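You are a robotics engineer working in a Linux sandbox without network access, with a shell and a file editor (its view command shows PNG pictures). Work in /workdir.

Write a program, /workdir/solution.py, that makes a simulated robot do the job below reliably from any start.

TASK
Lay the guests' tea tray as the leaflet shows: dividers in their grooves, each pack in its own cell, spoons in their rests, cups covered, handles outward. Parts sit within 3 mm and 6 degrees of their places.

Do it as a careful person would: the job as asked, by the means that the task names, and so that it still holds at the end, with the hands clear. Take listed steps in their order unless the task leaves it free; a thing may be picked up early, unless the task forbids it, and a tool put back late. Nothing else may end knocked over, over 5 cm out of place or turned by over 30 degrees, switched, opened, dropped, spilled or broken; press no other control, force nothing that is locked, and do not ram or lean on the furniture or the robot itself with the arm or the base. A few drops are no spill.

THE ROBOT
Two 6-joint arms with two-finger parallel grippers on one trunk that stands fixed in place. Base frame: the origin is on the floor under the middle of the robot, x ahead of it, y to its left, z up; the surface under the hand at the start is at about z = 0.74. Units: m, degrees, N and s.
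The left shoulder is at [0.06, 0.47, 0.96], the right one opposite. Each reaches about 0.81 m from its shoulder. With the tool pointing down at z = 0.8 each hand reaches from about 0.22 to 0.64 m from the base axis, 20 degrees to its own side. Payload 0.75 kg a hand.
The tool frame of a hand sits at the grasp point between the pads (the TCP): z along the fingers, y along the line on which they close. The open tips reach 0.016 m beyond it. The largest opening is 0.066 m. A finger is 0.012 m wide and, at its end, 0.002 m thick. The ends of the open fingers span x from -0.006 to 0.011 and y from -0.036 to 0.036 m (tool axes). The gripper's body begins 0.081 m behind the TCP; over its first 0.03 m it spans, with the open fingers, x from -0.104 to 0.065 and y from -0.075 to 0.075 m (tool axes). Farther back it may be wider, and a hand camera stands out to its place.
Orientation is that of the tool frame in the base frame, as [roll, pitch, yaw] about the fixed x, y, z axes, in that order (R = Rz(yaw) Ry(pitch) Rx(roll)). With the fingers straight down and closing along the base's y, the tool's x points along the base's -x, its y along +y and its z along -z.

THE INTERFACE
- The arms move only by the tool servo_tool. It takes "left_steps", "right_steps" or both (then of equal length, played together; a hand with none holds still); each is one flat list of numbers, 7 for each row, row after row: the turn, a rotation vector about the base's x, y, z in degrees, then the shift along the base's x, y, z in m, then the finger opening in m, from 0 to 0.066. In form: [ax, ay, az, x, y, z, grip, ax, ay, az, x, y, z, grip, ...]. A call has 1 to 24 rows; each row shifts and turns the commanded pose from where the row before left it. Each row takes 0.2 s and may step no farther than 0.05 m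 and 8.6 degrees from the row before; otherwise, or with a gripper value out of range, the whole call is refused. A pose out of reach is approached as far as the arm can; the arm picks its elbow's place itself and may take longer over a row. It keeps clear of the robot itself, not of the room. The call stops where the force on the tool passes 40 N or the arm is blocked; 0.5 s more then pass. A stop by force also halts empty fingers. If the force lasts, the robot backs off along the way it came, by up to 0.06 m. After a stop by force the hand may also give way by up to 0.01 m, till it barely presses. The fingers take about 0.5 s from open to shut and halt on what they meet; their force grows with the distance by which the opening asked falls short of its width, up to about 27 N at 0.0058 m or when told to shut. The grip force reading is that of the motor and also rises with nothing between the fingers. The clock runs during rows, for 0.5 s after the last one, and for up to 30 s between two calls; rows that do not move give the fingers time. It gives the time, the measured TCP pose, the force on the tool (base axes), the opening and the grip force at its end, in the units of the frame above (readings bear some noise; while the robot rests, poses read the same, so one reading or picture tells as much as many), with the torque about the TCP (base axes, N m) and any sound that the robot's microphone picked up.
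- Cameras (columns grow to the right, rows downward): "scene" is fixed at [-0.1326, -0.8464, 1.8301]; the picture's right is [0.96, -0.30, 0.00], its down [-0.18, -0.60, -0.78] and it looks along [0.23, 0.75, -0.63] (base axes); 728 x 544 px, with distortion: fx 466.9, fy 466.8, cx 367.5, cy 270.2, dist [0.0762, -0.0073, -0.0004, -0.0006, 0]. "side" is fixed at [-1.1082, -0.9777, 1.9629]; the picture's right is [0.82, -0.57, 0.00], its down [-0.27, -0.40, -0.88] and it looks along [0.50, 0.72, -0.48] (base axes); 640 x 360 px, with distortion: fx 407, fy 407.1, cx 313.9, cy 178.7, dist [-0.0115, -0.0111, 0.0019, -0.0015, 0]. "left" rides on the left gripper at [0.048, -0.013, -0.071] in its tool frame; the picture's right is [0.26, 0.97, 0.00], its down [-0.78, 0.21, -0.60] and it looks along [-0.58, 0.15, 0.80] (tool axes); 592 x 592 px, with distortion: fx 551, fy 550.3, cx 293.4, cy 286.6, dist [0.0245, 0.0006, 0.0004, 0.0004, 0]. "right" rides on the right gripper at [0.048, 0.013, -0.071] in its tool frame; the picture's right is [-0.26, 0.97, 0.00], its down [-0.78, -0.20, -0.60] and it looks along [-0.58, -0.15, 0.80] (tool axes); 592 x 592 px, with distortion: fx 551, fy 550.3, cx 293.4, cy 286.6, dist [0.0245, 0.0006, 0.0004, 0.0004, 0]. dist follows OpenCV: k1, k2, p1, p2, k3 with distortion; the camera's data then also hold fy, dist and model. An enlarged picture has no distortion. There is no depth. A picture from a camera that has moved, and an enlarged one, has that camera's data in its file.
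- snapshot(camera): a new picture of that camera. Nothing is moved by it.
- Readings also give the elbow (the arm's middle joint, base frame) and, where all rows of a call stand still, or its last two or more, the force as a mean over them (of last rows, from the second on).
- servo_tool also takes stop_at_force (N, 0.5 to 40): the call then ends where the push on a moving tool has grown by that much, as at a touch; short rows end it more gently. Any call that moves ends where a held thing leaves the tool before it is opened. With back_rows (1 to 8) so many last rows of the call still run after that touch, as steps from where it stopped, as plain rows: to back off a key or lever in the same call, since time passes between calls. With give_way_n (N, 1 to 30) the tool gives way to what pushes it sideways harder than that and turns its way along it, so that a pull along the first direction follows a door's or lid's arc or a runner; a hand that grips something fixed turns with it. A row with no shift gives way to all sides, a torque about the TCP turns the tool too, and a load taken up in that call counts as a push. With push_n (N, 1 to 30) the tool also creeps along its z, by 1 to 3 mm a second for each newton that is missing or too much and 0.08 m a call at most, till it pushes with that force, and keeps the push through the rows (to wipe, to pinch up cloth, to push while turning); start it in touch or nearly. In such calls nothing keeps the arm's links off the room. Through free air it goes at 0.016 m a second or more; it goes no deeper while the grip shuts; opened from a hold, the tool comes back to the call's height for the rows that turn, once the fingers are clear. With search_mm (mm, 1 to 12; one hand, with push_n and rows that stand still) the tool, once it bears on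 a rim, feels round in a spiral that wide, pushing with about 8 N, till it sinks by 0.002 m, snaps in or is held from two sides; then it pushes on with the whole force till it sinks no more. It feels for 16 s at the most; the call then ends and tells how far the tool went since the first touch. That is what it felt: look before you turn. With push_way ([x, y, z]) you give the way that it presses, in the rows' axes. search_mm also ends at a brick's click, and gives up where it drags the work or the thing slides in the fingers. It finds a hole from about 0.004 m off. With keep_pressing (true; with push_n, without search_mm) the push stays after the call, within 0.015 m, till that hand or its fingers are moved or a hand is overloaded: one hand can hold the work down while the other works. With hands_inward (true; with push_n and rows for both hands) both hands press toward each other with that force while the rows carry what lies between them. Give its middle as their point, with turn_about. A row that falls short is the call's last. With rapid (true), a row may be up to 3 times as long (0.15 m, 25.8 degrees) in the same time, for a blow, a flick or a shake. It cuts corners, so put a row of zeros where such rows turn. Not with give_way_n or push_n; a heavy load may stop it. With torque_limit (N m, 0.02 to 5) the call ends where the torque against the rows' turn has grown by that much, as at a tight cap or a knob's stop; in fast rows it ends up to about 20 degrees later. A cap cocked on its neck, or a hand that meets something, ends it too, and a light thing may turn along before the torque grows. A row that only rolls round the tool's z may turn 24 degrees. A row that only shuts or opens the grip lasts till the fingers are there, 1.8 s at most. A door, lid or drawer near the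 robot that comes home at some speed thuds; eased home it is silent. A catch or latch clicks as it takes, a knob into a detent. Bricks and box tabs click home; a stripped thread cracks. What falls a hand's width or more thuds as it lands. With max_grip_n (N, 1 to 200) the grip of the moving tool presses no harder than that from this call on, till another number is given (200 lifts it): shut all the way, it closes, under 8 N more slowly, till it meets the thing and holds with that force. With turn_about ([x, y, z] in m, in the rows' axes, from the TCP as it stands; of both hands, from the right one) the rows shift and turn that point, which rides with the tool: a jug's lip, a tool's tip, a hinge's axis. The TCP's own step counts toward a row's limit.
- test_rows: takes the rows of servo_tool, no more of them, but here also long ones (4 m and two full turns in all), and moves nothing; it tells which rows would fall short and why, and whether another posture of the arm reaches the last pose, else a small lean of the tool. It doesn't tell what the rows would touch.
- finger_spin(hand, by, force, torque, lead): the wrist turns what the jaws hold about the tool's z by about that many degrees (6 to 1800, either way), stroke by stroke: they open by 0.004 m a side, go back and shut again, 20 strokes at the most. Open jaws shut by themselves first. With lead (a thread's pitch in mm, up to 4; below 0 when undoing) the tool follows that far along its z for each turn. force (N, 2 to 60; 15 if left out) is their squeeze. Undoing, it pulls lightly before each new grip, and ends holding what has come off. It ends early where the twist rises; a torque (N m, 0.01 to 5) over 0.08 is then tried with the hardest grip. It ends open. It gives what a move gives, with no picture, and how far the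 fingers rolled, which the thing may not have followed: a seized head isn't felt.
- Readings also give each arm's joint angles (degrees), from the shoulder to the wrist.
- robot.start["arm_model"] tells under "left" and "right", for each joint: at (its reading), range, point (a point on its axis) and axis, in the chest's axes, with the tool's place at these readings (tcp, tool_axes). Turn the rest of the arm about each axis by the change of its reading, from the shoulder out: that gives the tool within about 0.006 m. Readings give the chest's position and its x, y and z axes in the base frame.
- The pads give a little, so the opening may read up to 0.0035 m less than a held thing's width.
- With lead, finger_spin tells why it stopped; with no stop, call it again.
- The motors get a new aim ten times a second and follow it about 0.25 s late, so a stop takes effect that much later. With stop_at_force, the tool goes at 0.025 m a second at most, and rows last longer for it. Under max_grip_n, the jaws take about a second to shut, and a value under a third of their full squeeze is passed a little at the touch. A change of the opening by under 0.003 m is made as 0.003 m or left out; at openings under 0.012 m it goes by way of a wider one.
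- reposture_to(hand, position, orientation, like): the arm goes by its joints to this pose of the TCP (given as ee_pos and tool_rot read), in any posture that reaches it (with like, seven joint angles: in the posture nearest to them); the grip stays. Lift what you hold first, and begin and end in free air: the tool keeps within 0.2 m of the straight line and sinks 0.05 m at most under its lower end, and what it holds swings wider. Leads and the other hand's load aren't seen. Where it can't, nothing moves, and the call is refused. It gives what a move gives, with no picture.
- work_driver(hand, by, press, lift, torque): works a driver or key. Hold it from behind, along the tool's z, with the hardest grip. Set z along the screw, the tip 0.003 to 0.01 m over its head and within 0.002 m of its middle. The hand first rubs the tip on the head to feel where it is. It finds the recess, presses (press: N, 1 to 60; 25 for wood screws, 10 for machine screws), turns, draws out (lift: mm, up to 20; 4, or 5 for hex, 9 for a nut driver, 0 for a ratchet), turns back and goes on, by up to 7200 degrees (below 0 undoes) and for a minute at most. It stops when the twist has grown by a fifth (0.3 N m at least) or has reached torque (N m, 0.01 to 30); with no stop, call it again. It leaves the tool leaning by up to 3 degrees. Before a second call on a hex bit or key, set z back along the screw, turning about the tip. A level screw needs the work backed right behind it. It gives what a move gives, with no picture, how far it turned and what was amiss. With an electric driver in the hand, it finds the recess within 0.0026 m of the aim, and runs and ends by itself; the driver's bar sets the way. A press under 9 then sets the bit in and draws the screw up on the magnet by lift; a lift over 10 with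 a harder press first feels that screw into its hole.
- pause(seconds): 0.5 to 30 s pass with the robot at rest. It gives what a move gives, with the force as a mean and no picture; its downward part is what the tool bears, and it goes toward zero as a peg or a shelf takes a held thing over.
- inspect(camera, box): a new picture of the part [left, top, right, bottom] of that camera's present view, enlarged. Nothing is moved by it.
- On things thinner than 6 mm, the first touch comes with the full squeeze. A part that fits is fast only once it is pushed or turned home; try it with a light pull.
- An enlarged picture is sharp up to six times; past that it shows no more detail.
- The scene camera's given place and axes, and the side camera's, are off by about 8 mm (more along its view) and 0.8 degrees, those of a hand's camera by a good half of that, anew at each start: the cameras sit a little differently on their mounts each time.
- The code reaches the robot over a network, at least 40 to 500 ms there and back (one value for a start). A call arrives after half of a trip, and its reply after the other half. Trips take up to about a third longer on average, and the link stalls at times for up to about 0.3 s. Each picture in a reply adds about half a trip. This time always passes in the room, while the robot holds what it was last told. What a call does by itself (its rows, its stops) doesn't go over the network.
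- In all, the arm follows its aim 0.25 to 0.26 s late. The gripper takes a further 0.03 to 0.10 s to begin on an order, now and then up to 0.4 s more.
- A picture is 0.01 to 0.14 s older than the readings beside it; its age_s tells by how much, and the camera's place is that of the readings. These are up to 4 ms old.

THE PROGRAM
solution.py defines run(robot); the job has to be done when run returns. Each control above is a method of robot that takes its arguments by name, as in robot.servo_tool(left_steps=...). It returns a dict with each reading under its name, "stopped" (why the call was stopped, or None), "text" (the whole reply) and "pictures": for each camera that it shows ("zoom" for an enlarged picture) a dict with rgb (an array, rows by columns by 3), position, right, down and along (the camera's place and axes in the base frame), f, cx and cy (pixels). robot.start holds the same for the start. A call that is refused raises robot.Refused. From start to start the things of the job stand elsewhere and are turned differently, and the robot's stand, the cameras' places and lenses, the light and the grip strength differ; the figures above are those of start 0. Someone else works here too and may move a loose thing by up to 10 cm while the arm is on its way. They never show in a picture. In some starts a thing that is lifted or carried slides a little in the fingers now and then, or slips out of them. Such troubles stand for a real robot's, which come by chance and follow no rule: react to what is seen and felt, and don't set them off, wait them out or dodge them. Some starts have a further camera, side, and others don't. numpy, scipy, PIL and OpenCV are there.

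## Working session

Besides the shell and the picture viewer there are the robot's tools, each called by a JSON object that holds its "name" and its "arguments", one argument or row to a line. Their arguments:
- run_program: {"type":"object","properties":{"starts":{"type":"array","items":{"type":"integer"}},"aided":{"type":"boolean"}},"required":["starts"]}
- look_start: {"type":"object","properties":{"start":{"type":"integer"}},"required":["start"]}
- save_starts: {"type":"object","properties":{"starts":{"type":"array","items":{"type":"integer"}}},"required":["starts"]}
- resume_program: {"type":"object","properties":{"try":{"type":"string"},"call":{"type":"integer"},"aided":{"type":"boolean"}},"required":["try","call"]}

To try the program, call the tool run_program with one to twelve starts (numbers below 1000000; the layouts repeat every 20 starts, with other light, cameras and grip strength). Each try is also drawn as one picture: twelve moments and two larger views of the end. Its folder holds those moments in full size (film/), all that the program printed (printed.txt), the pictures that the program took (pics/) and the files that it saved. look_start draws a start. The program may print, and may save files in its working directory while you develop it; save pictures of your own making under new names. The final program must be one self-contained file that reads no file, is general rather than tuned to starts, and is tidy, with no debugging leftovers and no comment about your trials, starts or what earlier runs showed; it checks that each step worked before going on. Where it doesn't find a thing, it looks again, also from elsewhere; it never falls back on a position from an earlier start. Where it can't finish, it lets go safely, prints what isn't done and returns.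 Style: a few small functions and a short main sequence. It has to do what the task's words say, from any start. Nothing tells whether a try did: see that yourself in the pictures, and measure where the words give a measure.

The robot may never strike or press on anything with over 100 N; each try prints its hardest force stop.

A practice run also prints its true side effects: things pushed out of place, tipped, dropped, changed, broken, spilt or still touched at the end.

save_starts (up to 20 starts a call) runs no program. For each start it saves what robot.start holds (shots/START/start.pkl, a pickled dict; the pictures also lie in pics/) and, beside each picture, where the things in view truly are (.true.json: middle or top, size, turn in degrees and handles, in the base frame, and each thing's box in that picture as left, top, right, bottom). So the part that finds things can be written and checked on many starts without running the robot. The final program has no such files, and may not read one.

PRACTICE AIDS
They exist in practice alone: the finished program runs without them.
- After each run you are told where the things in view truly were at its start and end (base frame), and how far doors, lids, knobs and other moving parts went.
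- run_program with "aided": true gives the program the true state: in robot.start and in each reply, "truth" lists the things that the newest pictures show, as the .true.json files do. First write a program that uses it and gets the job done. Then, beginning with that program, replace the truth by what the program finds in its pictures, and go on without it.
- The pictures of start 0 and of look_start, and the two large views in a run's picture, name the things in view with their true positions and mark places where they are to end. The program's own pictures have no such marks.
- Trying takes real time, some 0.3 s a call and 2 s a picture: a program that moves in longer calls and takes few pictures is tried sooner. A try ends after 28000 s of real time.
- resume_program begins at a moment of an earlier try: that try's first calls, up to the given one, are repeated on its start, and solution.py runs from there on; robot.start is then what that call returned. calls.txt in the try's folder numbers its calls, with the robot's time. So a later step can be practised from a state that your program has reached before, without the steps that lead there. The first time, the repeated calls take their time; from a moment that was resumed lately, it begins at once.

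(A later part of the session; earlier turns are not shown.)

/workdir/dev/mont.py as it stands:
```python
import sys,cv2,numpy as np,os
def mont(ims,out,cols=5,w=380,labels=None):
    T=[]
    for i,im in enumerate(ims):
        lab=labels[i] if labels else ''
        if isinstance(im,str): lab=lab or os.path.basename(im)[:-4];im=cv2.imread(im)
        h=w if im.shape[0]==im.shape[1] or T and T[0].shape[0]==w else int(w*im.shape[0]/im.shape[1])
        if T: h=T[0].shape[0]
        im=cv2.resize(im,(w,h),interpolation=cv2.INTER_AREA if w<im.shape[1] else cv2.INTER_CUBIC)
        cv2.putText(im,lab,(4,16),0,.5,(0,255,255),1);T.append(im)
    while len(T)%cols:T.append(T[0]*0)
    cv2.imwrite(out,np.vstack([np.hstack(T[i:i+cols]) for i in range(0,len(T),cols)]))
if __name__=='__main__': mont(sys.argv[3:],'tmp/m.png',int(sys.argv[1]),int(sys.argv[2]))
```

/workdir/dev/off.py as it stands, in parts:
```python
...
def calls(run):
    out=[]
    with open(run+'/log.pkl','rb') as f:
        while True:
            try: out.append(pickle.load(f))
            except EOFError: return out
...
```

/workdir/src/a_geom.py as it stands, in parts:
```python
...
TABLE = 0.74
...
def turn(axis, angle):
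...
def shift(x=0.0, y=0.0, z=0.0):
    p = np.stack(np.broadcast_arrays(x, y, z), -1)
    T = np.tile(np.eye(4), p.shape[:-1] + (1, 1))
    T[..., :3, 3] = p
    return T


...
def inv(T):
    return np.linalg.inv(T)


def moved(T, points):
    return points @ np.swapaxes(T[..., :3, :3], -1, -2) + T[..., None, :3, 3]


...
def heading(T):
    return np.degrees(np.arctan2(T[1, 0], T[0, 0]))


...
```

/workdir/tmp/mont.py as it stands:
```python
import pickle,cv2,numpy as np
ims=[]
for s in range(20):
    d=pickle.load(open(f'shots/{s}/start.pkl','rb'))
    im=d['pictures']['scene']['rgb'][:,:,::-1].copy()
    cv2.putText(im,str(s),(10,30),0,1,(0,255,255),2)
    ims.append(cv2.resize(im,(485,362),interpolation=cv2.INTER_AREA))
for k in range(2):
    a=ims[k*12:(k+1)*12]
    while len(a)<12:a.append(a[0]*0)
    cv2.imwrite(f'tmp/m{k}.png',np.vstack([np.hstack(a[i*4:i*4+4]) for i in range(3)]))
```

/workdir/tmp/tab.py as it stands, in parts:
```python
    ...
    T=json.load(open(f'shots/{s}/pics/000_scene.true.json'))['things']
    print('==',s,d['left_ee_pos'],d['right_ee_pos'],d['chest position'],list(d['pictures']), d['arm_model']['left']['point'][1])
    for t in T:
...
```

```bash
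cd /workdir && awk '$1>=778 && $1<=877' runs/022_start2/notes.txt | grep -v confirm | cut -c1-170; cat > /tmp/a.py <<'E'
import sys; sys.path.insert(0,'dev')
from off import *
C=[c for c in calls('runs/022_start2') if c[0]!='keep']
for i in range(650,678):
    n,k,r=C[i]
    s='left'
    if 'left_ee_pos' in r: print(i,n,len(k.get('left_steps',[]))//7,r['time_s'],r['left_ee_pos'],r['left_tool_rot'],r['left_width'],r['stopped'],r.get('sound'), [l for l in r['text'].splitlines() if 'ound' in l or 'thud' in l])
    for t in r.get('truth',[]):
        if t['name']=='cup' and n=='snapshot': print('     ',t['centre'],t.get('tilt'))
print(C[658][1]); print(C[658][2]['text'])
E
python /tmp/a.py
```

```text
 778 #627   tray 0.71 121 mm[0.4 0.1 0.1] deg[0.0 0.0 -0.1]
 778 #627   off spoon [-0.08  0.04  0.04] 0.94
 778 #627 CARRY cup right 6.17 stop [ 0.57 -0.1 ] [0.28 0.12] lean [15.61 16.  ] 60
 797 #631    trim 0 [ 0.3   1.72 -0.36] [ 0.05 -0.84  0.52]
 800 #634    trim 1 [-0.44 -0.97 -0.26] [ 0.08 -0.64 -0.04]
 801 #635   gripped 59.00 mm[-0.9 -0.2 -1.5] deg[0.3 -0.0 0.4]
 809 #639   held 0.57 1 mm[0.4 -0.0 -0.3] deg[0.3 -0.2 -0.0]
 811 #641   held 0.60 1 mm[0.0 -0.1 -0.0] deg[-0.0 -0.0 0.2]
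 813 #643    lower -3.00 mm[-0.8 1.7 1.0] deg[0.3 0.3 0.4] [-3.4 -8.2  5.1]
 813 #643   lowered to 1.02 try 1 mm[-0.8 1.7 1.0] deg[0.3 0.3 0.4]
 816 #646   tray 0.66 336 mm[-0.5 0.1 0.1] deg[-0.0 0.0 0.0]
 816 #646 CARRY cup left 0.63 final [0.28 0.12] [0.41 0.24] lean [0.13 0.  ] 60
 826 #650    trim 0 [ 1.54  1.78 -1.48] [-0.03 -1.33  0.4 ]
 830 #655    trim 3 [ 0.46 -0.6  -0.31] [ 0.11 -1.22  0.2 ]
 832 #656   gripped 59.00 mm[-1.1 1.5 -2.2] deg[0.0 -0.3 0.1]
 837 #658 TROUBLE in put stopped in row 16 (left hand): the held thing left the tool; the commanded pose is now the measured one 0.00
 840 #660 TROUBLE cup it was not put down where it should be
 840 #660 REVIEW [0.24 0.48 0.02 0.3 ]
 852 #668  fixture 0 [np.float64(0.75), np.float64(0.75)] mm[0.3 0.2 0.1] deg[0.0 -0.0 -0.1]
 852 #668 REVIEW [ 0.28  0.6  -0.03  0.29]
 877 #676  fixture 0 [np.float64(0.75), np.float64(0.75)] mm[-0.1 0.1 0.1] deg[0.0 -0.0 0.0]
 877 #676 REVIEW [0.24 0.48 0.02 0.3 ]
650 servo_tool 4 825.7 [0.2752, 0.1062, 0.8298] [178.1, 1.8, 60.0] 0.066 None None []
652 servo_tool 4 827.4 [0.2751, 0.1064, 0.8002] [178.0, 1.5, 60.6] 0.066 None None []
653 servo_tool 1 828.2 [0.2757, 0.1048, 0.7985] [178.0, 1.5, 60.5] 0.066 None None []
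654 servo_tool 1 829.1 [0.2771, 0.1023, 0.8027] [177.2, 1.9, 60.5] 0.066 None None []
655 servo_tool 1 829.9 [0.275, 0.1053, 0.7991] [177.6, 1.8, 60.2] 0.066 None None []
656 servo_tool 1 831.5 [0.2743, 0.1061, 0.7978] [177.8, 1.5, 60.3] 0.059 None None []
657 servo_tool 4 832.9 [0.2735, 0.1066, 0.8261] [177.9, 1.6, 60.4] 0.059 None None []
658 servo_tool 24 836.6 [0.3376, 0.1485, 0.8744] [-179.8, 3.0, 119.5] 0.0 stopped in row 16 (left hand): the held thing left the tool; the commanded pose is now the measured one None []
659 servo_tool 1 837.8 [0.3377, 0.1483, 0.8744] [-179.8, 3.1, 119.5] 0.066 None None []
660 servo_tool 5 839.5 [0.3378, 0.1462, 0.9529] [-179.9, 4.2, 119.1] 0.066 None None []
661 servo_tool 7 841.6 [0.3202, 0.218, 0.9909] [171.7, -13.3, 87.5] 0.066 None None []
663 servo_tool 17 846.0 [0.2573, 0.0727, 0.9431] [175.3, -13.9, -158.3] 0.066 None None []
665 servo_tool 13 849.6 [0.3962, 0.0605, 1.0232] [168.8, -25.0, -73.1] 0.066 None None []
667 servo_tool 8 852.1 [0.4793, 0.2746, 1.0198] [163.1, -31.7, -30.0] 0.066 None None []
669 servo_tool 10 865.2 [0.3194, -0.0006, 1.008] [-155.2, -18.3, -99.2] 0.066 None None []
671 servo_tool 16 869.4 [0.312, 0.2148, 1.002] [-156.7, -4.8, 155.4] 0.066 None None []
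673 servo_tool 11 872.6 [0.4787, 0.259, 0.9461] [-159.6, -8.0, 88.7] 0.066 None None []
675 servo_tool 15 876.6 [0.4016, 0.1661, 1.1024] [174.3, -30.2, -3.2] 0.066 None None []
677 servo_tool 2 885.3 [0.401, 0.1681, 1.1024] [174.5, -30.5, -3.3] 0.066 None None []
{'left_steps': [-0.1, -0.1, 0.1, 0.0004, 0.0001, -0.0005, 0.0, -0.1, 0.1, -0.0, -0.0006, -0.0002, 0.015, 0.0, 0.0, -0.0, -0.1, -0.0006, 0.0006, 0.0151, 0.0, 0.0, 0.0, 0.5, 0.001, 0.0005, -0.0, 0.0, -0.1, 0.2, 2.8, 0.0032, 0.0018, 0.0008, 0.0, -0.2, 0.4, 5.6, 0.0065, 0.0037, 0.0016, 0.0, -0.2, 0.4, 5.6, 0.0064, 0.0038, 0.0016, 0.0, -0.2, 0.5, 5.6, 0.006, 0.0039, 0.0016, 0.0, -0.2, 0.4, 5.5, 0.0062, 0.004, 0.0016, 0.0, -0.2, 0.4, 5.6, 0.0061, 0.0042, 0.0016, 0.0, -0.2, 0.4, 5.6, 0.0061, 0.0043, 0.0016, 0.0, -0.2, 0.4, 5.6, 0.006, 0.0044, 0.0016, 0.0, -0.2, 0.4, 5.5, 0.0059, 0.0045, 0.0017, 0.0, -0.2, 0.3, 5.6, 0.0061, 0.0047, 0.0016, 0.0, -0.3, 0.4, 5.6, 0.0057, 0.0045, 0.0016, 0.0, -0.2, 0.4, 5.6, 0.0057, 0.0049, 0.0017, 0.0, -0.2, 0.4, 5.5, 0.0055, 0.005, 0.0016, 0.0, -0.3, 0.4, 5.6, 0.0054, 0.0048, 0.0016, 0.0, -0.2, 0.4, 5.6, 0.0053, 0.0053, 0.0017, 0.0, -0.2, 0.3, 5.6, 0.0056, 0.0054, 0.0016, 0.0, -0.3, 0.4, 5.5, 0.0051, 0.0051, 0.0017, 0.0, -0.3, 0.4, 5.6, 0.005, 0.0052, 0.0016, 0.0, -0.2, 0.4, 5.6, 0.0049, 0.0057, 0.0017, 0.0, -0.3, 0.3, 5.6, 0.0052, 0.0055, 0.0016, 0.0]}
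time_s: 836.6
left_ee_pos: [0.3376, 0.1485, 0.8744]
left_tool_rot: [-179.8, 3.0, 119.5]
left_ft_force: [0.3, 0.8, -2.9]
left_ft_torque: [-0.09, -0.1, 0.0]
left_width: 0.0
left_grip_force: 20.0
left_joint angles: [48.8, 19.2, 0.0, 100.9, 0.9, 57.1, -12.2]
left_elbow: [0.1619, 0.3539, 1.2239]
right_ee_pos: [0.2369, -0.4492, 1.0862]
right_tool_rot: [176.6, -1.9, 173.6]
right_ft_force: [1.7, -0.5, 0.6]
right_ft_torque: [0.02, -0.06, 0.0]
right_width: 0.066
right_grip_force: 0.0
right_joint angles: [2.6, -33.3, 0.0, 115.3, 3.7, 99.4, 9.6]
right_elbow: [-0.055, -0.4748, 1.2429]
left joints allow a turn about the tool's z of: [160.0, -180.0]
chest position: [-0.0, -0.0001, 0.96]
chest axes: [[1.0, 0.0, 0.0], [0.0, 1.0, 0.0], [0.0, 0.0, 1.0]]
stopped in row 16 (left hand): the held thing left the tool; the commanded pose is now the measured one
```

```bash
cd /workdir && grep -E "TROUBLE in put" runs/0*/notes.txt | cut -c1-150; for s in 17 8 6; do echo == $s; grep -E "CARRY|TROUBLE|REVIEW| off |lowered|pull|CRASH" runs/022_start$s/notes.txt | cut -c1-140 | awk '/CARRY spoon/{p=1} p' | head -60; done
```

```text
runs/022_start17/notes.txt: 874 #684 TROUBLE in put it does not go in 9.00
runs/022_start2/notes.txt: 651 #521 TROUBLE in put stopped in row 5 (right hand): the held thing left the tool; the commanded pose is now the measured
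runs/022_start2/notes.txt: 837 #658 TROUBLE in put stopped in row 16 (left hand): the held thing left the tool; the commanded pose is now the measured
runs/022_start6/notes.txt: 736 #636 TROUBLE in put it does not go in 8.80
runs/022_start8/notes.txt: 578 #440 TROUBLE in put stopped in row 10 (right hand): the held thing left the tool; the commanded pose is now the measure
runs/022_start8/notes.txt: 833 #599 TROUBLE in put stopped in row 4 (right hand): the held thing left the tool; the commanded pose is now the measured
== 17
 624 #465 CARRY spoon right 2.25 final [ 0.39 -0.22] [0.38 0.05] lean [ 2.43 12.  ] 8.60
 654 #483   lowered to -0.13 try 1 mm[-1.0 1.2 -0.3] deg[0.3 0.3 -0.2]
 656 #486   off spoon [-1.08  0.77  1.21] 11.90
 656 #486 CARRY spoon left 1.46 final [0.38 0.06] [0.38 0.05] lean [11.9  0. ] 8.60
 700 #522   lowered to -0.38 try 2 mm[1.0 -1.1 -0.4] deg[0.1 -0.2 -0.3]
 703 #525   off spoon [ 0.91 -0.92 -2.1 ] 0.48
 703 #525 CARRY spoon right 1.58 final [ 0.39 -0.27] [ 0.38 -0.05] lean [8.48 8.  ] 8.60
 735 #546   lowered to 1.87 try 1 mm[-1.8 2.0 1.9] deg[0.4 0.2 -0.1]
 738 #549   off spoon [-1.5   3.01  2.67] 0.29
 738 #549 CARRY spoon right 1.71 final [ 0.38 -0.04] [ 0.38 -0.05] lean [15.77 16.  ] 8.60
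 767 #573   lowered to 2.57 try 1 mm[-2.0 0.3 2.6] deg[0.2 0.3 0.1]
 874 #684 TROUBLE in put it does not go in 9.00
 886 #694   lowered to -0.40 try 1 mm[-0.9 0.3 -0.4] deg[-0.0 0.2 -0.1]
 888 #696 TROUBLE spoon it was not put down where it should be
 888 #696 REVIEW [ 0.24  0.5  -0.19  0.09]
 904 #704 REVIEW [ 0.26  0.58 -0.15  0.17]
 919 #712 CARRY spoon right 1.92 final [ 0.38 -0.04] [ 0.38 -0.05] lean [8.3 8. ] 8.60
 942 #727   lowered to 1.66 try 1 mm[-1.6 -0.8 1.7] deg[0.2 0.1 0.3]
 945 #730   off spoon [-1.19  0.46  1.27] 0.24
 945 #730 CARRY cup right 2.07 final [ 0.58 -0.3 ] [0.38 0.11] lean [23.86 24.  ] 60
 983 #757   lowered to 0.19 try 1 mm[0.9 -0.4 0.2] deg[-0.0 -0.1 0.1]
 986 #760   off cup [ 1.4  -1.11  0.18] 0.19
 986 #760 CARRY cup right 0.55 final [ 0.58 -0.42] [ 0.38 -0.1 ] lean [0.2 0. ] 60
1023 #788   lowered to 0.57 try 1 mm[0.5 0.4 0.6] deg[0.0 -0.0 -0.1]
1026 #791   off cup [0.09 0.43 0.66] 0.52
1026 #791 CARRY cover right 2.27 final [ 0.47 -0.38] [0.38 0.11] lean [23.74 24.  ] 16
1081 #839   lowered to 0.74 try 3 mm[1.8 1.5 0.7] deg[0.2 -0.6 0.1]
1084 #842   off cover [0.44 0.26 0.07] 0.31
1084 #842 CARRY cover right 0.57 final [ 0.33 -0.34] [ 0.38 -0.1 ] lean [0.16 0.  ] 16
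1110 #861   lowered to 0.49 try 1 mm[2.0 0.1 0.5] deg[0.1 -0.6 -0.1]
1114 #864   off cover [ 1.82 -0.96  0.91] 0.14
1114 #864 REVIEW [ 0.26  0.58 -0.15  0.17]
1128 #872   off divider [-0.07  0.77  0.19] 1.34
1128 #872   off divider [0.89 0.37 0.31] 0.40
1128 #872   off divider [ 0.41 -0.37  0.2 ] 0.82
1128 #872   off green tea [ 1.2  -0.54 -0.12] 0.55
1128 #872   off breakfast tea [1.61 1.03 0.04] 0.34
1128 #872   off coffee [ 1.01  0.44 -0.01] 0.53
1128 #872   off sugar [-0.26 -0.91  0.2 ] 0.19
1128 #872   off bottle [-0.21 -0.17 -0.25] 0.06
1128 #872   off milk [ 1.21 -0.34  0.36] 0.38
1128 #872   off milk [ 1.68 -0.69  0.36] 0.42
1128 #872   off spoon [ 0.95 -3.36  0.16] 1.49
1128 #872   off spoon [-0.91  0.88  0.29] 0.53
1128 #872   off cup [-0.05  0.63  0.81] 1.60
1128 #872   off cup [-0.79  0.32  0.16] 0.14
1128 #872   off cover [-0.02  0.18  0.73] 0.21
1128 #872   off cover [ 1.88 -1.03  0.81] 0.18
== 8
 496 #379 CARRY spoon right 2.29 final [ 0.38 -0.19] [0.35 0.07] lean [ 7.43 14.39] 8.60
 530 #403   lowered to 0.23 try 1 mm[-1.7 0.6 -0.1] deg[0.3 0.2 0.1]
 532 #406   off spoon [-1.42  0.76  1.88] 11.89
 532 #406 CARRY spoon left 1.34 final [0.35 0.08] [0.35 0.08] lean [11.89  0.  ] 8.60
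 559 #428   lowered to -0.93 try 1 mm[1.3 0.4 -0.9] deg[0.2 -0.1 -0.2]
 562 #431   off spoon [ 1.07 -0.8  -0.06] 0.56
 562 #431 CARRY spoon right 1.34 final [ 0.37 -0.25] [ 0.36 -0.02] lean [7.73 8.  ] 8.60
 578 #440 TROUBLE in put stopped in row 10 (right hand): the held thing left the tool; the commanded pose is now the measured one 0.00
 580 #442 TROUBLE spoon it was not put down where it should be
 580 #442 REVIEW [ 0.24  0.52 -0.28 -0.  ]
 592 #450 REVIEW [ 0.24  0.56 -0.13  0.19]
 608 #458 REVIEW [ 0.24  0.52 -0.28 -0.  ]
 622 #466 REVIEW [ 0.24  0.5  -0.52 -0.12]
 638 #474 REVIEW [ 0.24  0.5  -0.13  0.27]
 660 #484 REVIEW [ 0.47  0.72 -0.52 -0.12]
 680 #493 CARRY spoon left inf stop [ 0.72 -0.12] [ 0.72 -0.12] lean [123.08 123.08] 8.60
 680 #493 CARRY cup right 6.03 stop [ 0.58 -0.4 ] [ 0.42 -0.02] lean [7.97 8.  ] 60
 713 #512   lowered to 0.42 try 1 mm[-2.4 -5.6 0.4] deg[-1.1 1.0 0.5]
 716 #515 TROUBLE cup it does not stand where it was put
 716 #515 REVIEW [ 0.27  0.55 -0.15  0.13]
 729 #523 REVIEW [ 0.24  0.56 -0.13  0.19]
 746 #531 CARRY cup left 1.07 final [ 0.42 -0.01] [0.36 0.13] lean [7.8 8. ] 60
 782 #559   lowered to 0.68 try 1 mm[-0.5 -0.3 0.7] deg[-0.0 0.0 0.3]
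 784 #562   off cup [-1.1  -1.08  0.42] 0.23
 784 #562 CARRY cup right 0.67 final [ 0.56 -0.21] [ 0.37 -0.08] lean [7.94 8.  ] 60
 817 #588   lowered to 0.69 try 1 mm[-1.7 1.4 0.7] deg[0.2 0.5 0.1]
 821 #591   off cup [-0.61  0.98  0.52] 0.59
 821 #591 CARRY cover right 2.05 final [ 0.43 -0.41] [0.36 0.13] lean [12.25 32.  ] 16
 833 #599 TROUBLE in put stopped in row 4 (right hand): the held thing left the tool; the commanded pose is now the measured one 0.00
 836 #601 TROUBLE cover it was not put down where it should be
 836 #601 REVIEW [ 0.29  0.57 -0.52 -0.26]
 847 #609 REVIEW [ 0.24  0.56 -0.13  0.19]
 862 #617 CARRY cover right 2.70 final [ 0.43 -0.44] [0.36 0.13] lean [22.63 24.  ] 16
 898 #644   lowered to 0.76 try 1 mm[0.3 0.3 0.8] deg[0.5 0.1 -0.3]
 902 #647   off cover [-0.16  0.41 -0.21] 0.11
 902 #647 CARRY cover left inf stop [ 0.33 -0.41] [ 0.33 -0.41] lean [73.83 73.83] 16
 902 #647 REVIEW [ 0.24  0.56 -0.13  0.19]
 925 #655   off divider [ 0.16 -0.05  0.96] 0.28
 925 #655   off divider [ 0.75 -0.85  0.99] 0.29
 925 #655   off divider [ 1.09 -0.98  1.09] 0.39
 925 #655   off green tea [1.01 0.57 0.49] 0.92
 925 #655   off breakfast tea [ 0.69 -0.14  0.93] 0.43
 925 #655   off coffee [0.52 0.86 0.43] 0.99
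 925 #655   off sugar [1.11 1.32 0.16] 0.50
 925 #655   off bottle [ 1.48 -0.56  0.1 ] 0.25
 925 #655   off milk [0.64 1.94 0.65] 1.32
 925 #655   off milk [ 1.98 -0.3   0.62] 1.14
 925 #655   off spoon [ 0.95 -0.66  0.24] 1.62
 925 #655   off cup [-1.14  0.81  0.73] 1.47
 925 #655   off cup [-0.78 -0.32  0.95] 0.19
 925 #655   off cover [-0.17  0.72  0.96] 0.35
== 6
 590 #478 CARRY spoon left 4.95 final [ 0.35 -0.1 ] [0.33 0.19] lean [23.72 24.  ] 8.60
 736 #636 TROUBLE in put it does not go in 8.80
 741 #640 CRASH Traceback (most recent call last):
```

```bash
cd /workdir && awk '$1>=590 && $1<=660' runs/022_start6/notes.txt | cut -c1-130 | head -36; tail -22 runs/022_start6/notes.txt | cut -c1-150 | grep -v '\^\^'; echo; awk '$1>=703 && $1<=770' runs/022_start17/notes.txt | cut -c1-130
```

```text
 590 #478   tray 0.60 194 mm[0.1 -0.2 -0.0] deg[0.0 0.0 -0.0]
 590 #478   confirm milk 0.73 57 1.00 mm[0.3 -0.9 0.3] deg[0.2 0.0 -0.0]
 590 #478   off milk [ 0.34 -0.85  0.31] 0.17
 590 #478 CARRY spoon left 4.95 final [ 0.35 -0.1 ] [0.33 0.19] lean [23.72 24.  ] 8.60
 594 #480   confirm spoon 0.65 66 0.45 mm[0.3 0.5 0.3] deg[0.0 -0.1 -0.4]
 596 #482    trim 1 [-0.51 -1.94  0.88] [-0.06 -1.4  -0.36]
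 596 #483   confirm spoon 0.67 76 0.34 mm[0.1 0.1 0.2] deg[0.0 -0.1 -0.4]
 599 #485    trim 1 [ 0.38 -0.72  0.3 ] [-0.03 -1.01 -0.58]
 600 #486   gripped 8.80 mm[0.0 -0.9 -0.4] deg[0.3 -0.1 -0.3]
 607 #489   held 0.63 1 mm[0.1 0.3 -0.1] deg[-0.2 -0.1 -0.1]
 607 #489   tray 0.41 46 mm[-0.0 0.8 0.0] deg[-0.0 0.0 -0.0]
 608 #491   held 0.62 1 mm[-0.0 0.3 -0.1] deg[-0.2 -0.1 0.0]
 608 #491   tray 0.46 55 mm[-0.1 -0.2 0.0] deg[0.0 -0.0 0.0]
 611 #493    trim 2 [ 0.28 -0.11  0.14] [-0.07 -1.04 -0.44]
 612 #494    enter [0.1  0.39 0.52] [-1.7  2.2  5.4]
 612 #495    enter [0.2  0.32 0.53] [-2.2  1.6  6.2]
 614 #497    trim 1 [ 0.38  5.2  -0.39] [-0.07 -0.76 -0.44]
 614 #498   held 0.64 1 mm[0.0 0.2 -0.0] deg[-0.3 -0.1 -0.0]
 614 #498   tray 0.41 49 mm[-0.1 -0.1 0.0] deg[0.0 -0.0 -0.0]
 620 #504    trim 6 [ 0.04 -0.05 -0.33] [-0.04 -0.49 -0.53]
 621 #505    enter [-0.07 -0.42  0.59] [-2.1  2.7  2.9]
 622 #506    enter [-0.06 -0.42  0.6 ] [-2.3  3.2  4.8]
 624 #508    trim 1 [-0.95  4.64  0.08] [-0.08 -0.21 -0.53]
 624 #509   held 0.64 1 mm[0.0 0.1 -0.2] deg[-0.3 -0.1 0.0]
 624 #509   tray 0.47 47 mm[0.3 0.1 -0.0] deg[0.0 -0.0 0.0]
 629 #514    trim 5 [-0.27  0.31 -0.28] [-0.11  0.13 -0.47]
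 630 #515    enter [-0.35  0.    0.74] [0.3 1.  2. ]
 630 #516    enter [-0.35  0.11  0.54] [-1.8  3.   4.1]
 632 #518    trim 1 [0.9  5.7  0.15] [-0.04  0.41 -0.47]
 632 #519   held 0.65 1 mm[0.0 0.0 -0.2] deg[-0.3 -0.1 -0.0]
 632 #519   tray 0.45 47 mm[-0.2 -0.1 0.0] deg[0.0 0.0 -0.0]
 643 #530    trim 9 [0.46 0.44 0.94] [ 0.23  1.45 -0.01]
 644 #531    enter [ 1.81 -2.27  4.28] [-0.7  0.6  0.9]
 644 #532    enter [ 1.81 -2.27  4.28] [-0.4 -0.1  1.4]
 645 #533    trim 1 [-0.25  0.78  0.18] [ 0.23  1.5  -0.01]
 645 #534   held 0.63 1 mm[-0.0 0.1 -0.3] deg[-0.4 -0.0 -0.0]
  File "solution.py", line 1315, in put
    arm.move(shift(z=rim + 0.004) @ end @ inv(hold))
  File "solution.py", line 493, in move
    self.follow([self.solve(T)], pace, touching)
  File "solution.py", line 488, in follow
    self.send(poses)
  File "solution.py", line 474, in send
    reply = self.robot.servo_tool(**{self.side + "_steps": [float(v) for v in rows]}, **options)
  File "solution.py", line 1485, in call
    try: r = getattr(s.r, name)(**k)
Refused: row 1 steps farther than a row can; nothing moved


 703 #525   tray 0.52 81 mm[0.0 0.5 0.0] deg[0.0 0.0 0.0]
 703 #525   confirm spoon 0.74 85 0.58 mm[0.9 -0.9 -2.1] deg[-0.5 0.2 0.0]
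 703 #525   off spoon [ 0.91 -0.92 -2.1 ] 0.48
 703 #525 CARRY spoon right 1.58 final [ 0.39 -0.27] [ 0.38 -0.05] lean [8.48 8.  ] 8.60
 710 #528   confirm spoon 0.64 80 0.68 mm[-0.8 -0.8 1.7] deg[0.1 -0.1 -0.1]
 712 #529    trim 0 [-0.77  1.62 -1.01] [ 0.04 -0.8  -0.64]
 712 #530   confirm spoon 0.62 89 0.67 mm[0.1 -0.3 0.0] deg[-0.1 -0.4 0.1]
 716 #533    trim 2 [ 0.49  0.27 -0.8 ] [ 0.04 -0.97 -0.34]
 717 #534   gripped 9.00 mm[-1.6 1.3 -0.4] deg[-0.3 -0.2 0.0]
 724 #537   held 0.60 1 mm[-0.4 -0.4 0.0] deg[-0.0 -0.1 -0.1]
 724 #537   tray 0.49 34 mm[-0.0 -0.3 0.0] deg[0.0 -0.0 0.0]
 726 #539   held 0.63 1 mm[-0.1 -0.3 0.2] deg[-0.1 -0.1 -0.0]
 726 #539   tray 0.42 24 mm[0.1 0.9 0.0] deg[0.0 -0.0 0.0]
 732 #544    trim 5 [ 0.13 -0.28 -0.08] [-0.03 -1.23 -0.66]
 734 #545    enter [-1.2  -0.17 -3.41] [-2.6 -2.4  1.2]
 735 #546    lower -3.00 mm[-1.8 2.0 1.9] deg[0.4 0.2 -0.1] [-0.4 -1.  11.8]
 735 #546   lowered to 1.87 try 1 mm[-1.8 2.0 1.9] deg[0.4 0.2 -0.1]
 738 #549   tray 0.67 134 mm[0.1 -1.2 0.1] deg[0.0 -0.0 -0.0]
 738 #549   confirm spoon 0.68 80 0.70 mm[-1.5 3.0 2.7] deg[-0.2 0.1 -0.2]
 738 #549   off spoon [-1.5   3.01  2.67] 0.29
 738 #549 CARRY spoon right 1.71 final [ 0.38 -0.04] [ 0.38 -0.05] lean [15.77 16.  ] 8.60
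 740 #551   confirm spoon 0.67 90 0.78 mm[-0.4 -1.1 0.8] deg[-0.2 0.1 -0.0]
 742 #552    trim 0 [ 0.44  0.26 -1.57] [-0.05 -1.24 -0.53]
 742 #553   confirm spoon 0.61 97 0.80 mm[-0.2 -0.8 0.3] deg[-0.1 -0.2 -0.0]
 746 #556    trim 2 [-0.75 -0.11 -0.29] [-0.01 -1.19 -0.41]
 747 #557   gripped 9.00 mm[-0.7 0.4 -0.3] deg[-0.1 0.2 0.1]
 751 #560   held 0.60 1 mm[-0.7 0.2 -0.8] deg[0.2 0.0 -0.2]
 751 #560   tray 0.52 39 mm[-0.1 0.4 0.0] deg[0.0 -0.0 0.0]
 753 #562   held 0.60 1 mm[0.0 0.2 -0.3] deg[0.2 -0.1 0.0]
 753 #562   tray 0.47 35 mm[-0.0 0.1 0.0] deg[0.0 -0.0 -0.0]
 764 #571    trim 9 [ 0.26 -0.16 -0.29] [-0.06 -1.31 -0.14]
 766 #572    enter [-1.5  -0.19 -3.01] [-1.1 -0.8  1.8]
 767 #573    lower -3.00 mm[-2.0 0.3 2.6] deg[0.2 0.3 0.1] [-1.9 -1.9 10.5]
 767 #573   lowered to 2.57 try 1 mm[-2.0 0.3 2.6] deg[0.2 0.3 0.1]
 769 #574    trim 1 [ 0.26 -0.15  0.3 ] [-0.05 -1.28 -0.2 ]
 769 #575   held 0.64 1 mm[0.1 0.2 -0.2] deg[-0.2 -0.1 -0.2]
 769 #575   tray 0.47 47 mm[-0.1 -0.0 0.0] deg[0.0 -0.0 -0.0]
```

```bash
cd /workdir && cat > dev/t1.py <<'E'
"""truth in the tray frame at snapshots: t1.py run name first last"""
import sys; sys.path.insert(0,'dev')
from off import *
run,name,a,b=sys.argv[1],sys.argv[2],int(sys.argv[3]),int(sys.argv[4])
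C=[c for c in calls(run) if c[0]!='keep']
tray=None
for i,(n,k,r) in enumerate(C[:b]):
    for t in r.get('truth',[]):
        if t['name']=='tea tray': tray=shift(*t['centre'][:2],TABLE)@turn('z',t['yaw'])
    if i>=a and n=='snapshot':
        print(i,k['camera'],[((moved(inv(tray),np.array([t['centre']]))[0]*1e3).round(1).tolist(),round((t.get('yaw',0)-heading(tray)+180)%360-180,1),{x:t[x] for x in t if x in('tilt','tilted','lying')}) for t in r.get('truth',[]) if t['name']==name])
        last=[t for t in r.get('truth',[]) if t['name']==name]
print(last[:1])
E
python dev/t1.py runs/022_start17 spoon 483 580; python dev/t1.py runs/022_start17 spoon 860 880;  python dev/t1.py runs/022_start6 spoon 486 520
```

```text
486 right []
489 left []
495 left []
504 left []
506 left []
515 left []
525 left []
528 right []
530 right []
537 right []
539 right []
549 right []
551 right []
553 right []
560 right []
562 right []
575 right []
[]
864 right []
866 right []
868 right []
870 right []
872 right []
874 scene []
[]
489 left []
491 left []
498 left []
509 left []
519 left []
[]
```

```bash
cd /workdir && cat > /tmp/a.py <<'E'
import sys; sys.path.insert(0,'dev')
from off import *
C=[c for c in calls('runs/022_start8') if c[0]!='keep']
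seen={}
for n,k,r in C:
    for t in r.get('truth',[]): seen[t['name']]=t
for k,t in seen.items(): print({a:b for a,b in t.items() if a not in('box','boxes')})
E
python /tmp/a.py | cut -c1-330
```

```text
{'name': 'tea tray', 'centre': [0.399, 0.024, 0.765], 'size': [0.34, 0.24, 0.05], 'yaw': -88.0, 'tilt': 0, 'foot_top_z': [0.74, 0.79]}
{'name': 'divider', 'centre': [0.473, 0.064, 0.784], 'size': [0.004, 0.057, 0.048], 'yaw': -88.0, 'tilt': 0, 'foot_top_z': [0.76, 0.808]}
{'name': 'green tea pack', 'centre': [0.471, 0.16, 0.793], 'size': [0.032, 0.048, 0.066], 'yaw': 92.0, 'tilt': 0, 'foot_top_z': [0.76, 0.826]}
{'name': 'breakfast tea pack', 'centre': [0.473, 0.121, 0.793], 'size': [0.032, 0.048, 0.066], 'yaw': -88.0, 'tilt': 0, 'foot_top_z': [0.76, 0.826]}
{'name': 'coffee pack', 'centre': [0.474, 0.083, 0.793], 'size': [0.032, 0.048, 0.066], 'yaw': -88.0, 'tilt': 0, 'foot_top_z': [0.76, 0.826]}
{'name': 'sugar pack', 'centre': [0.475, 0.045, 0.793], 'size': [0.032, 0.048, 0.066], 'yaw': -88.0, 'tilt': 0, 'foot_top_z': [0.76, 0.826]}
{'name': 'tea cup', 'centre': [0.355, 0.141, 0.783], 'size': [0.083, 0.06, 0.066], 'yaw': 92.0, 'tilt': 0, 'foot_top_z': [0.75, 0.816]}
{'name': 'cup cover', 'centre': [0.317, -0.413, 0.761], 'size': [0.062, 0.062, 0.029], 'yaw': 117.0, 'tilt': 18, 'foot_top_z': [0.734, 0.788]}
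{'name': 'milk portion', 'centre': [0.381, 0.022, 0.764], 'size': [0.037, 0.037, 0.027], 'yaw': 105.0, 'tilt': 0, 'foot_top_z': [0.75, 0.777]}
{'name': 'coffee spoon', 'centre': [0.365, -0.158, 0.746], 'size': [0.024, 0.116, 0.005], 'yaw': 85.0, 'tilt': 157, 'foot_top_z': [0.737, 0.754]}
```

```bash
cd /workdir && cat > /tmp/a.py <<'E'
import sys; sys.path.insert(0,'dev')
from off import *
C=[c for c in calls('runs/022_start6') if c[0]!='keep']
for i in list(range(484,498))+list(range(520,534,2))+[636,637,638,639,640]:
    n,k,r=C[i]
    if 'left_ee_pos' in r and n!='snapshot': print(i,len(k.get('left_steps',[]))//7,r['left_ee_pos'],r['left_joint angles'],r['left_ft_force'],r['stopped'],r['text'].splitlines()[-1][:100] if 'short' in r['text'] else '')
    elif 'refused' in r: print(i,k['left_steps'][:14])
E
python /tmp/a.py;python dev/t1.py runs/022_start17 "coffee spoon" 483 580; python dev/t1.py runs/022_start17 "coffee spoon" 868 873;  python dev/t1.py runs/022_start6 "coffee spoon" 486 520
```

```text
484 4 [0.3335, -0.092, 0.7705] [71.4, 66.2, 0.0, 38.4, -25.5, 67.7, -103.6] [-1.8, 4.6, 0.5] None 
485 1 [0.3331, -0.092, 0.7665] [71.4, 66.6, 0.0, 38.4, -25.5, 67.4, -103.8] [-1.3, 6.0, 1.1] None 
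486 1 [0.3327, -0.0929, 0.7664] [71.4, 66.6, 0.0, 38.3, -25.5, 67.3, -104.0] [-3.0, 7.2, 1.5] None 
487 4 [0.3322, -0.0936, 0.7926] [71.5, 64.4, 0.0, 37.6, -24.9, 70.1, -105.5] [3.8, -8.2, -2.9] None 
488 23 [0.3202, 0.1901, 0.8088] [58.2, 17.8, 0.0, 124.8, -44.6, 31.5, -80.3] [0.0, -0.6, 1.3] None 
490 3 [0.3186, 0.1922, 0.7905] [58.3, 20.6, 0.0, 125.5, -49.2, 29.5, -75.3] [-1.0, -0.2, 2.0] None 
492 1 [0.3201, 0.1889, 0.7892] [58.3, 21.3, 0.0, 124.7, -48.7, 29.5, -76.1] [-2.4, 3.6, 1.1] None 
493 1 [0.3195, 0.1923, 0.7877] [58.2, 21.3, 0.0, 125.2, -49.3, 29.5, -75.3] [0.7, -0.8, -0.2] None 
494 1 [0.3189, 0.1933, 0.7865] [58.2, 21.4, 0.0, 125.2, -49.0, 29.6, -75.4] [-1.7, 2.2, 5.4] None 
495 1 [0.319, 0.1932, 0.7865] [58.2, 21.4, 0.0, 125.2, -49.1, 29.6, -75.3] [-2.2, 1.6, 6.2] None 
496 1 [0.3209, 0.1902, 0.7948] [58.3, 20.2, 0.0, 125.2, -49.1, 29.7, -75.3] [0.7, -1.2, -3.3] None 
497 1 [0.3205, 0.1913, 0.7917] [58.2, 20.7, 0.0, 125.2, -49.2, 29.7, -75.1] [-1.8, 1.3, 1.0] None 
520 2 [0.3203, 0.1926, 0.7937] [58.8, 20.4, 0.0, 125.7, -51.5, 30.3, -72.9] [-0.1, -0.8, 0.9] None 
522 1 [0.3194, 0.191, 0.7917] [59.2, 20.9, 0.0, 125.4, -52.0, 30.8, -72.1] [0.0, -0.1, 1.0] None chest axes: [[1.0, 0.0, 0.0], [0.0, 1.0, 0.0], [0.0, 0.0, 1.0]]
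524 1 [0.32, 0.1908, 0.7908] [59.3, 21.2, 0.0, 125.2, -52.3, 30.8, -71.8] [0.3, -0.1, 1.2] None 
526 1 [0.3199, 0.1908, 0.7906] [59.3, 21.2, 0.0, 125.2, -52.3, 30.7, -71.8] [0.2, -1.3, 0.1] None 
528 1 [0.3198, 0.1909, 0.7905] [59.3, 21.2, 0.0, 125.3, -52.3, 30.7, -71.8] [-0.2, -0.1, 1.2] None 
530 1 [0.3198, 0.1909, 0.7904] [59.3, 21.2, 0.0, 125.3, -52.3, 30.7, -71.8] [-0.4, 0.7, 1.6] None 
532 1 [0.3197, 0.1909, 0.7903] [59.3, 21.2, 0.0, 125.3, -52.3, 30.7, -71.8] [-0.4, -0.1, 1.4] None 
636 5 [0.3309, 0.1676, 0.8519] [60.6, 14.5, 0.0, 120.2, -45.3, 38.2, -81.3] [1.1, 0.2, -3.7] None 
637 4 [0.3429, 0.1419, 0.8838] [60.9, 13.8, 0.0, 113.9, -41.5, 41.5, -86.6] [-0.1, -0.5, -3.3] None 
638 19 [0.3418, -0.1071, 0.8082] [71.7, 70.3, 0.0, 23.5, -26.4, 76.7, -106.3] [-2.7, 6.7, 1.3] None chest axes: [[1.0, 0.0, 0.0], [0.0, 1.0, 0.0], [0.0, 0.0, 1.0]]
640 [-3.7, -2.5, 0.1, 0.0124, -0.0321, 0.0404, 0.0, 0.4, 0.6, 0.1, -0.0029, 0.0056, -0.009, 0.0]
486 right [([-50.8, -44.1, 33.0], np.float64(-1.0), {'tilt': 0}), ([276.4, -37.8, 21.0], np.float64(-4.0), {'tilt': 0})]
489 left [([-50.8, -44.1, 33.0], np.float64(-1.0), {'tilt': 0}), ([276.4, -37.8, 21.0], np.float64(-4.0), {'tilt': 0})]
495 left [([-50.8, -44.1, 33.0], np.float64(-1.0), {'tilt': 0}), ([276.4, -37.8, 21.0], np.float64(-4.0), {'tilt': 0})]
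504 left [([-47.8, -45.2, 61.0], np.float64(0.0), {'tilt': 12}), ([276.4, -37.8, 21.0], np.float64(-4.0), {'tilt': 0})]
506 left [([-48.8, -46.2, 46.0], np.float64(1.0), {'tilt': 12}), ([276.4, -37.8, 21.0], np.float64(-4.0), {'tilt': 0})]
515 left [([-48.8, -47.2, 44.0], np.float64(0.0), {'tilt': 12}), ([276.4, -37.8, 21.0], np.float64(-4.0), {'tilt': 0})]
525 left [([-48.8, -48.2, 33.0], np.float64(0.0), {'tilt': 0}), ([276.4, -37.8, 21.0], np.float64(-4.0), {'tilt': 0})]
528 right [([-48.8, -48.2, 33.0], np.float64(0.0), {'tilt': 0}), ([276.4, -37.8, 21.0], np.float64(-4.0), {'tilt': 0})]
530 right [([-48.8, -48.2, 33.0], np.float64(0.0), {'tilt': 0}), ([276.4, -37.8, 21.0], np.float64(-4.0), {'tilt': 0})]
537 right [([-48.8, -48.2, 33.0], np.float64(0.0), {'tilt': 0}), ([53.2, -44.9, 51.0], np.float64(0.0), {'tilt': 3})]
539 right [([-48.8, -48.2, 33.0], np.float64(0.0), {'tilt': 0}), ([51.2, -43.9, 39.0], np.float64(0.0), {'tilt': 2})]
549 right [([-48.8, -48.2, 33.0], np.float64(0.0), {'tilt': 0}), ([49.3, -40.9, 33.0], np.float64(0.0), {'tilt': 0})]
551 right [([-48.8, -48.2, 33.0], np.float64(0.0), {'tilt': 0}), ([49.3, -40.9, 33.0], np.float64(0.0), {'tilt': 0})]
553 right [([-48.8, -48.2, 33.0], np.float64(0.0), {'tilt': 0}), ([49.3, -40.9, 33.0], np.float64(0.0), {'tilt': 0})]
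560 right [([-48.8, -48.2, 33.0], np.float64(0.0), {'tilt': 0}), ([51.3, -40.9, 56.0], np.float64(0.0), {'tilt': 1})]
562 right [([-48.8, -48.2, 33.0], np.float64(0.0), {'tilt': 0}), ([51.3, -39.9, 40.0], np.float64(0.0), {'tilt': 1})]
575 right [([-48.8, -48.2, 33.0], np.float64(0.0), {'tilt': 0}), ([50.3, -39.9, 36.0], np.float64(0.0), {'tilt': 1})]
[{'name': 'coffee spoon', 'centre': [0.369, 0.053, 0.773], 'size': [0.024, 0.116, 0.005], 'yaw': -89.0, 'tilt': 0, 'foot_top_z': [0.771, 0.775]}]
868 right [([-48.8, -48.2, 33.0], np.float64(0.0), {'tilt': 0}), ([49.2, -43.9, 33.0], np.float64(0.0), {'tilt': 0})]
870 right [([-48.8, -48.2, 33.0], np.float64(0.0), {'tilt': 0}), ([49.2, -43.9, 33.0], np.float64(0.0), {'tilt': 0})]
872 right [([-48.8, -48.2, 33.0], np.float64(0.0), {'tilt': 0}), ([49.2, -43.9, 33.0], np.float64(0.0), {'tilt': 0})]
[{'name': 'coffee spoon', 'centre': [0.369, 0.053, 0.773], 'size': [0.024, 0.116, 0.005], 'yaw': -89.0, 'tilt': 0, 'foot_top_z': [0.771, 0.775]}]
489 left [([-49.0, -44.0, 61.0], np.float64(0.0), {'tilt': 1}), ([292.0, -38.0, 21.0], np.float64(-7.0), {'tilt': 0})]
491 left [([-52.0, -46.0, 43.0], np.float64(0.0), {'tilt': 1}), ([292.0, -38.0, 21.0], np.float64(-7.0), {'tilt': 0})]
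498 left [([-51.0, -44.0, 44.0], np.float64(0.0), {'tilt': 1}), ([292.0, -38.0, 21.0], np.float64(-7.0), {'tilt': 0})]
509 left [([-49.0, -45.0, 44.0], np.float64(0.0), {'tilt': 1}), ([292.0, -38.0, 21.0], np.float64(-7.0), {'tilt': 0})]
519 left [([-50.0, -44.0, 46.0], np.float64(0.0), {'tilt': 1}), ([292.0, -38.0, 21.0], np.float64(-7.0), {'tilt': 0})]
[{'name': 'coffee spoon', 'centre': [0.333, 0.189, 0.786], 'size': [0.024, 0.116, 0.005], 'yaw': -90.0, 'tilt': 1, 'foot_top_z': [0.783, 0.789]}]
```

```bash
cd /workdir && cat > /tmp/a.py <<'E'
import sys; sys.path.insert(0,'dev')
from off import *
import re,collections
C=[c for c in calls('runs/022_start6') if c[0]!='keep']
for i in (522,638): print(i,[l for l in C[i][2]['text'].splitlines() if 'short' in l], [k for k in C[i][2]])
for i in range(516,533):
    n,k,r=C[i]
    if n=='servo_tool': print(i,k['left_steps'][-7:-1],r['left_joint angles'],[l[:150] for l in r['text'].splitlines() if not re.match(r'(left_|right_|time_s|chest)',l)])
cnt=collections.Counter()
for s in (2,6,8,17):
    for n,k,r in [c for c in calls(f'runs/022_start{s}') if c[0]!='keep']:
        for l in r.get('text','').splitlines():
            if not re.match(r'(left_|right_|time_s|chest)',l): cnt[re.sub(r'[-\d.]+','#',l)[:200]]+=1
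for l,c in cnt.most_common(): print(c,l)
print(C[0][2]['arm_model']['left'])
E
python /tmp/a.py | cut -c1-900; grep -E "located cover" runs/022_start8/notes.txt
```

```text
522 ["left hand out of reach, approached as far as the arm can: row 1 (row 1: the arm would meet the robot's body; short by 0.004 m and 1.0 degrees)"] ['stopped', 'text', 'time_s', 'left_ee_pos', 'left_tool_rot', 'left_ft_force', 'left_ft_torque', 'left_width', 'left_grip_force', 'left_joint angles', 'left_elbow', 'left hand out of reach, approached as far as the arm can', 'right_ee_pos', 'right_tool_rot', 'right_ft_force', 'right_ft_torque', 'right_width', 'right_grip_force', 'right_joint angles', 'right_elbow', "left joints allow a turn about the tool's z of", 'chest position', 'chest axes', 'truth', 'pictures']
638 ['left hand out of reach, approached as far as the arm can: row 15 (row 15: joint 2 at its end (1 is at the shoulder); short by 0.006 m and 0.0 degrees)'] ['stopped', 'text', 'time_s', 'left_ee_pos', 'left_tool_rot', 'left_ft_force', 'left_ft_torque', 'left_width', 'left_grip_force', 'left_joint angles', 'left_elbow', 'left hand out of reach, approached as far as the arm can', 'right_ee_pos', 'right_tool_rot', 'right_ft_force', 'right_ft_torque', 'right_width', 'right_grip_force', 'right_joint angles', 'right_elbow', "left joints allow a turn about the tool's z of", 'chest position', 'chest axes', 'truth', 'pictures']
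516 [0.3, 0.2, 0.0, -0.0007, 0.0014, -0.002] [58.3, 21.4, 0.0, 125.2, -49.2, 29.5, -75.3] ["left joints allow a turn about the tool's z of: [0.0, -250.0]"]
517 [-2.4, -1.6, 0.0, 0.0049, -0.0073, 0.019] [58.1, 19.9, 0.0, 125.2, -49.0, 29.6, -75.7] ["left joints allow a turn about the tool's z of: [100.0, -250.0]"]
518 [1.4, 0.9, -0.0, -0.0031, 0.0038, -0.0112] [58.1, 20.3, 0.0, 125.2, -48.6, 29.6, -76.1] ["left joints allow a turn about the tool's z of: [100.0, -250.0]"]
520 [1.0, -1.1, 0.0, -0.0025, 0.0018, -0.0032] [58.8, 20.4, 0.0, 125.7, -51.5, 30.3, -72.9] ["left joints allow a turn about the tool's z of: [100.0, -240.0]"]
521 [-0.6, -0.3, -0.0, 0.0031, -0.0059, 0.0012] [58.9, 20.9, 0.0, 125.4, -51.8, 30.4, -72.6] ["left joints allow a turn about the tool's z of: [100.0, -240.0]"]
522 [1.0, 0.5, -0.2, -0.0042, 0.0058, -0.0042] [59.2, 20.9, 0.0, 125.4, -52.0, 30.8, -72.1] ["left hand out of reach, approached as far as the arm can: row 1 (row 1: the arm would meet the robot's body; short by 0.004 m and 1.0 degrees)", "left joints allow a turn about the tool's z of: [100.0, -240.0]"]
523 [-0.3, -0.1, 0.1, 0.0016, -0.0027, 0.0001] [59.3, 21.1, 0.0, 125.2, -51.9, 30.9, -72.2] ["left joints allow a turn about the tool's z of: [100.0, -240.0]"]
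524 [0.5, 0.2, -0.2, -0.0023, 0.0022, -0.0021] [59.3, 21.2, 0.0, 125.2, -52.3, 30.8, -71.8] ["left joints allow a turn about the tool's z of: [0.0, -240.0]"]
525 [0.2, 0.1, -0.1, -0.0009, 0.0008, -0.001] [59.3, 21.2, 0.0, 125.2, -52.3, 30.7, -71.8] ["left joints allow a turn about the tool's z of: [0.0, -240.0]"]
526 [0.1, 0.1, 0.0, -0.0006, 0.0006, -0.0009] [59.3, 21.2, 0.0, 125.2, -52.3, 30.7, -71.8] ["left joints allow a turn about the tool's z of: [0.0, -240.0]"]
527 [0.2, 0.1, -0.0, -0.0006, 0.0008, -0.0008] [59.3, 21.2, 0.0, 125.3, -52.3, 30.7, -71.8] ["left joints allow a turn about the tool's z of: [0.0, -240.0]"]
528 [0.1, 0.1, -0.0, -0.0005, 0.0006, -0.0008] [59.3, 21.2, 0.0, 125.3, -52.3, 30.7, -71.8] ["left joints allow a turn about the tool's z of: [0.0, -240.0]"]
529 [0.1, 0.1, -0.0, -0.0006, 0.0005, -0.0008] [59.3, 21.2, 0.0, 125.3, -52.3, 30.7, -71.8] ["left joints allow a turn about the tool's z of: [0.0, -240.0]"]
530 [0.2, 0.0, -0.1, -0.0003, 0.0006, -0.0007] [59.3, 21.2, 0.0, 125.3, -52.3, 30.7, -71.8] ["left joints allow a turn about the tool's z of: [0.0, -240.0]"]
531 [0.3, 0.2, 0.2, 0.0014, -0.0002, -0.0041] [59.3, 21.2, 0.0, 125.3, -52.3, 30.7, -71.8] ["left hand out of reach, approached as far as the arm can: row 1 (row 1: the arm would meet the robot's body; short by 0.004 m and 0.0 degrees)", "left joints allow a turn about the tool's z of: [0.0, -240.0]"]
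532 [0.2, 0.2, -0.0, -0.0008, 0.0007, -0.0018] [59.3, 21.2, 0.0, 125.3, -52.3, 30.7, -71.8] ["left joints allow a turn about the tool's z of: [0.0, -240.0]"]
2175 left joints allow a turn about the tool's z of: [#, #]
1407 taken
1146 right joints allow a turn about the tool's z of: [#, #]
12 left hand out of reach, approached as far as the arm can: row # (row #: the arm would meet the robot's body; short by # m and # degrees)
3 stopped in row # (right hand): the held thing left the tool; the commanded pose is now the measured one
1 stopped in row # (left hand): the held thing left the tool; the commanded pose is now the measured one
1 heard: thud, thud
1 left hand out of reach, approached as far as the arm can: row # (row #: joint # at its end (# is at the shoulder); short by # m and # degrees)
{'at': [42.22, 13.54, 0.01, 79.92, -0.04, 87.43, 42.05], 'range': [[-175.0, 175.0], [-104.0, 70.0], [0.0, 0.0], [2.0, 178.0], [-175.0, 175.0], [-105.0, 126.0], [-175.0, 175.0]], 'point': [[0.06, 0.47, -0.048], [0.06, 0.47, 0.0], [0.06, 0.47, 0.0], [0.1549, 0.3839, 0.2777], [0.3028, 0.2498, 0.2656], [0.3767, 0.1827, 0.2596], [0.3755, 0.1838, 0.1549]], 'axis': [[0.0, 0.0, -1.0], [0.6719, 0.7406, 0.0], [0.0, 0.0, 0.0], [0.6719, 0.7406, 0.0], [-0.7393, 0.6707, 0.0603], [0.672, 0.7406, 0.0008], [0.011, -0.011, 0.9999]], 'slides': [False, False, False, False, False, False, False], 'tcp': [0.3746, 0.1849, 0.0599], 'tool_axes': [[-0.9999, 0.0021, 0.0102], [0.0023, 0.9999, 0.011], [-0.0102, 0.011, -0.9999]]}
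  72 #41  located cover 0.58 [ 432.24 -408.81  749.03] 19.92
  72 #41  located cover 0.38 [ 326.51 -410.6   762.68] 160.00
 847 #609  located cover 0.60 [ 426.71 -437.68  742.59] 1.89
```

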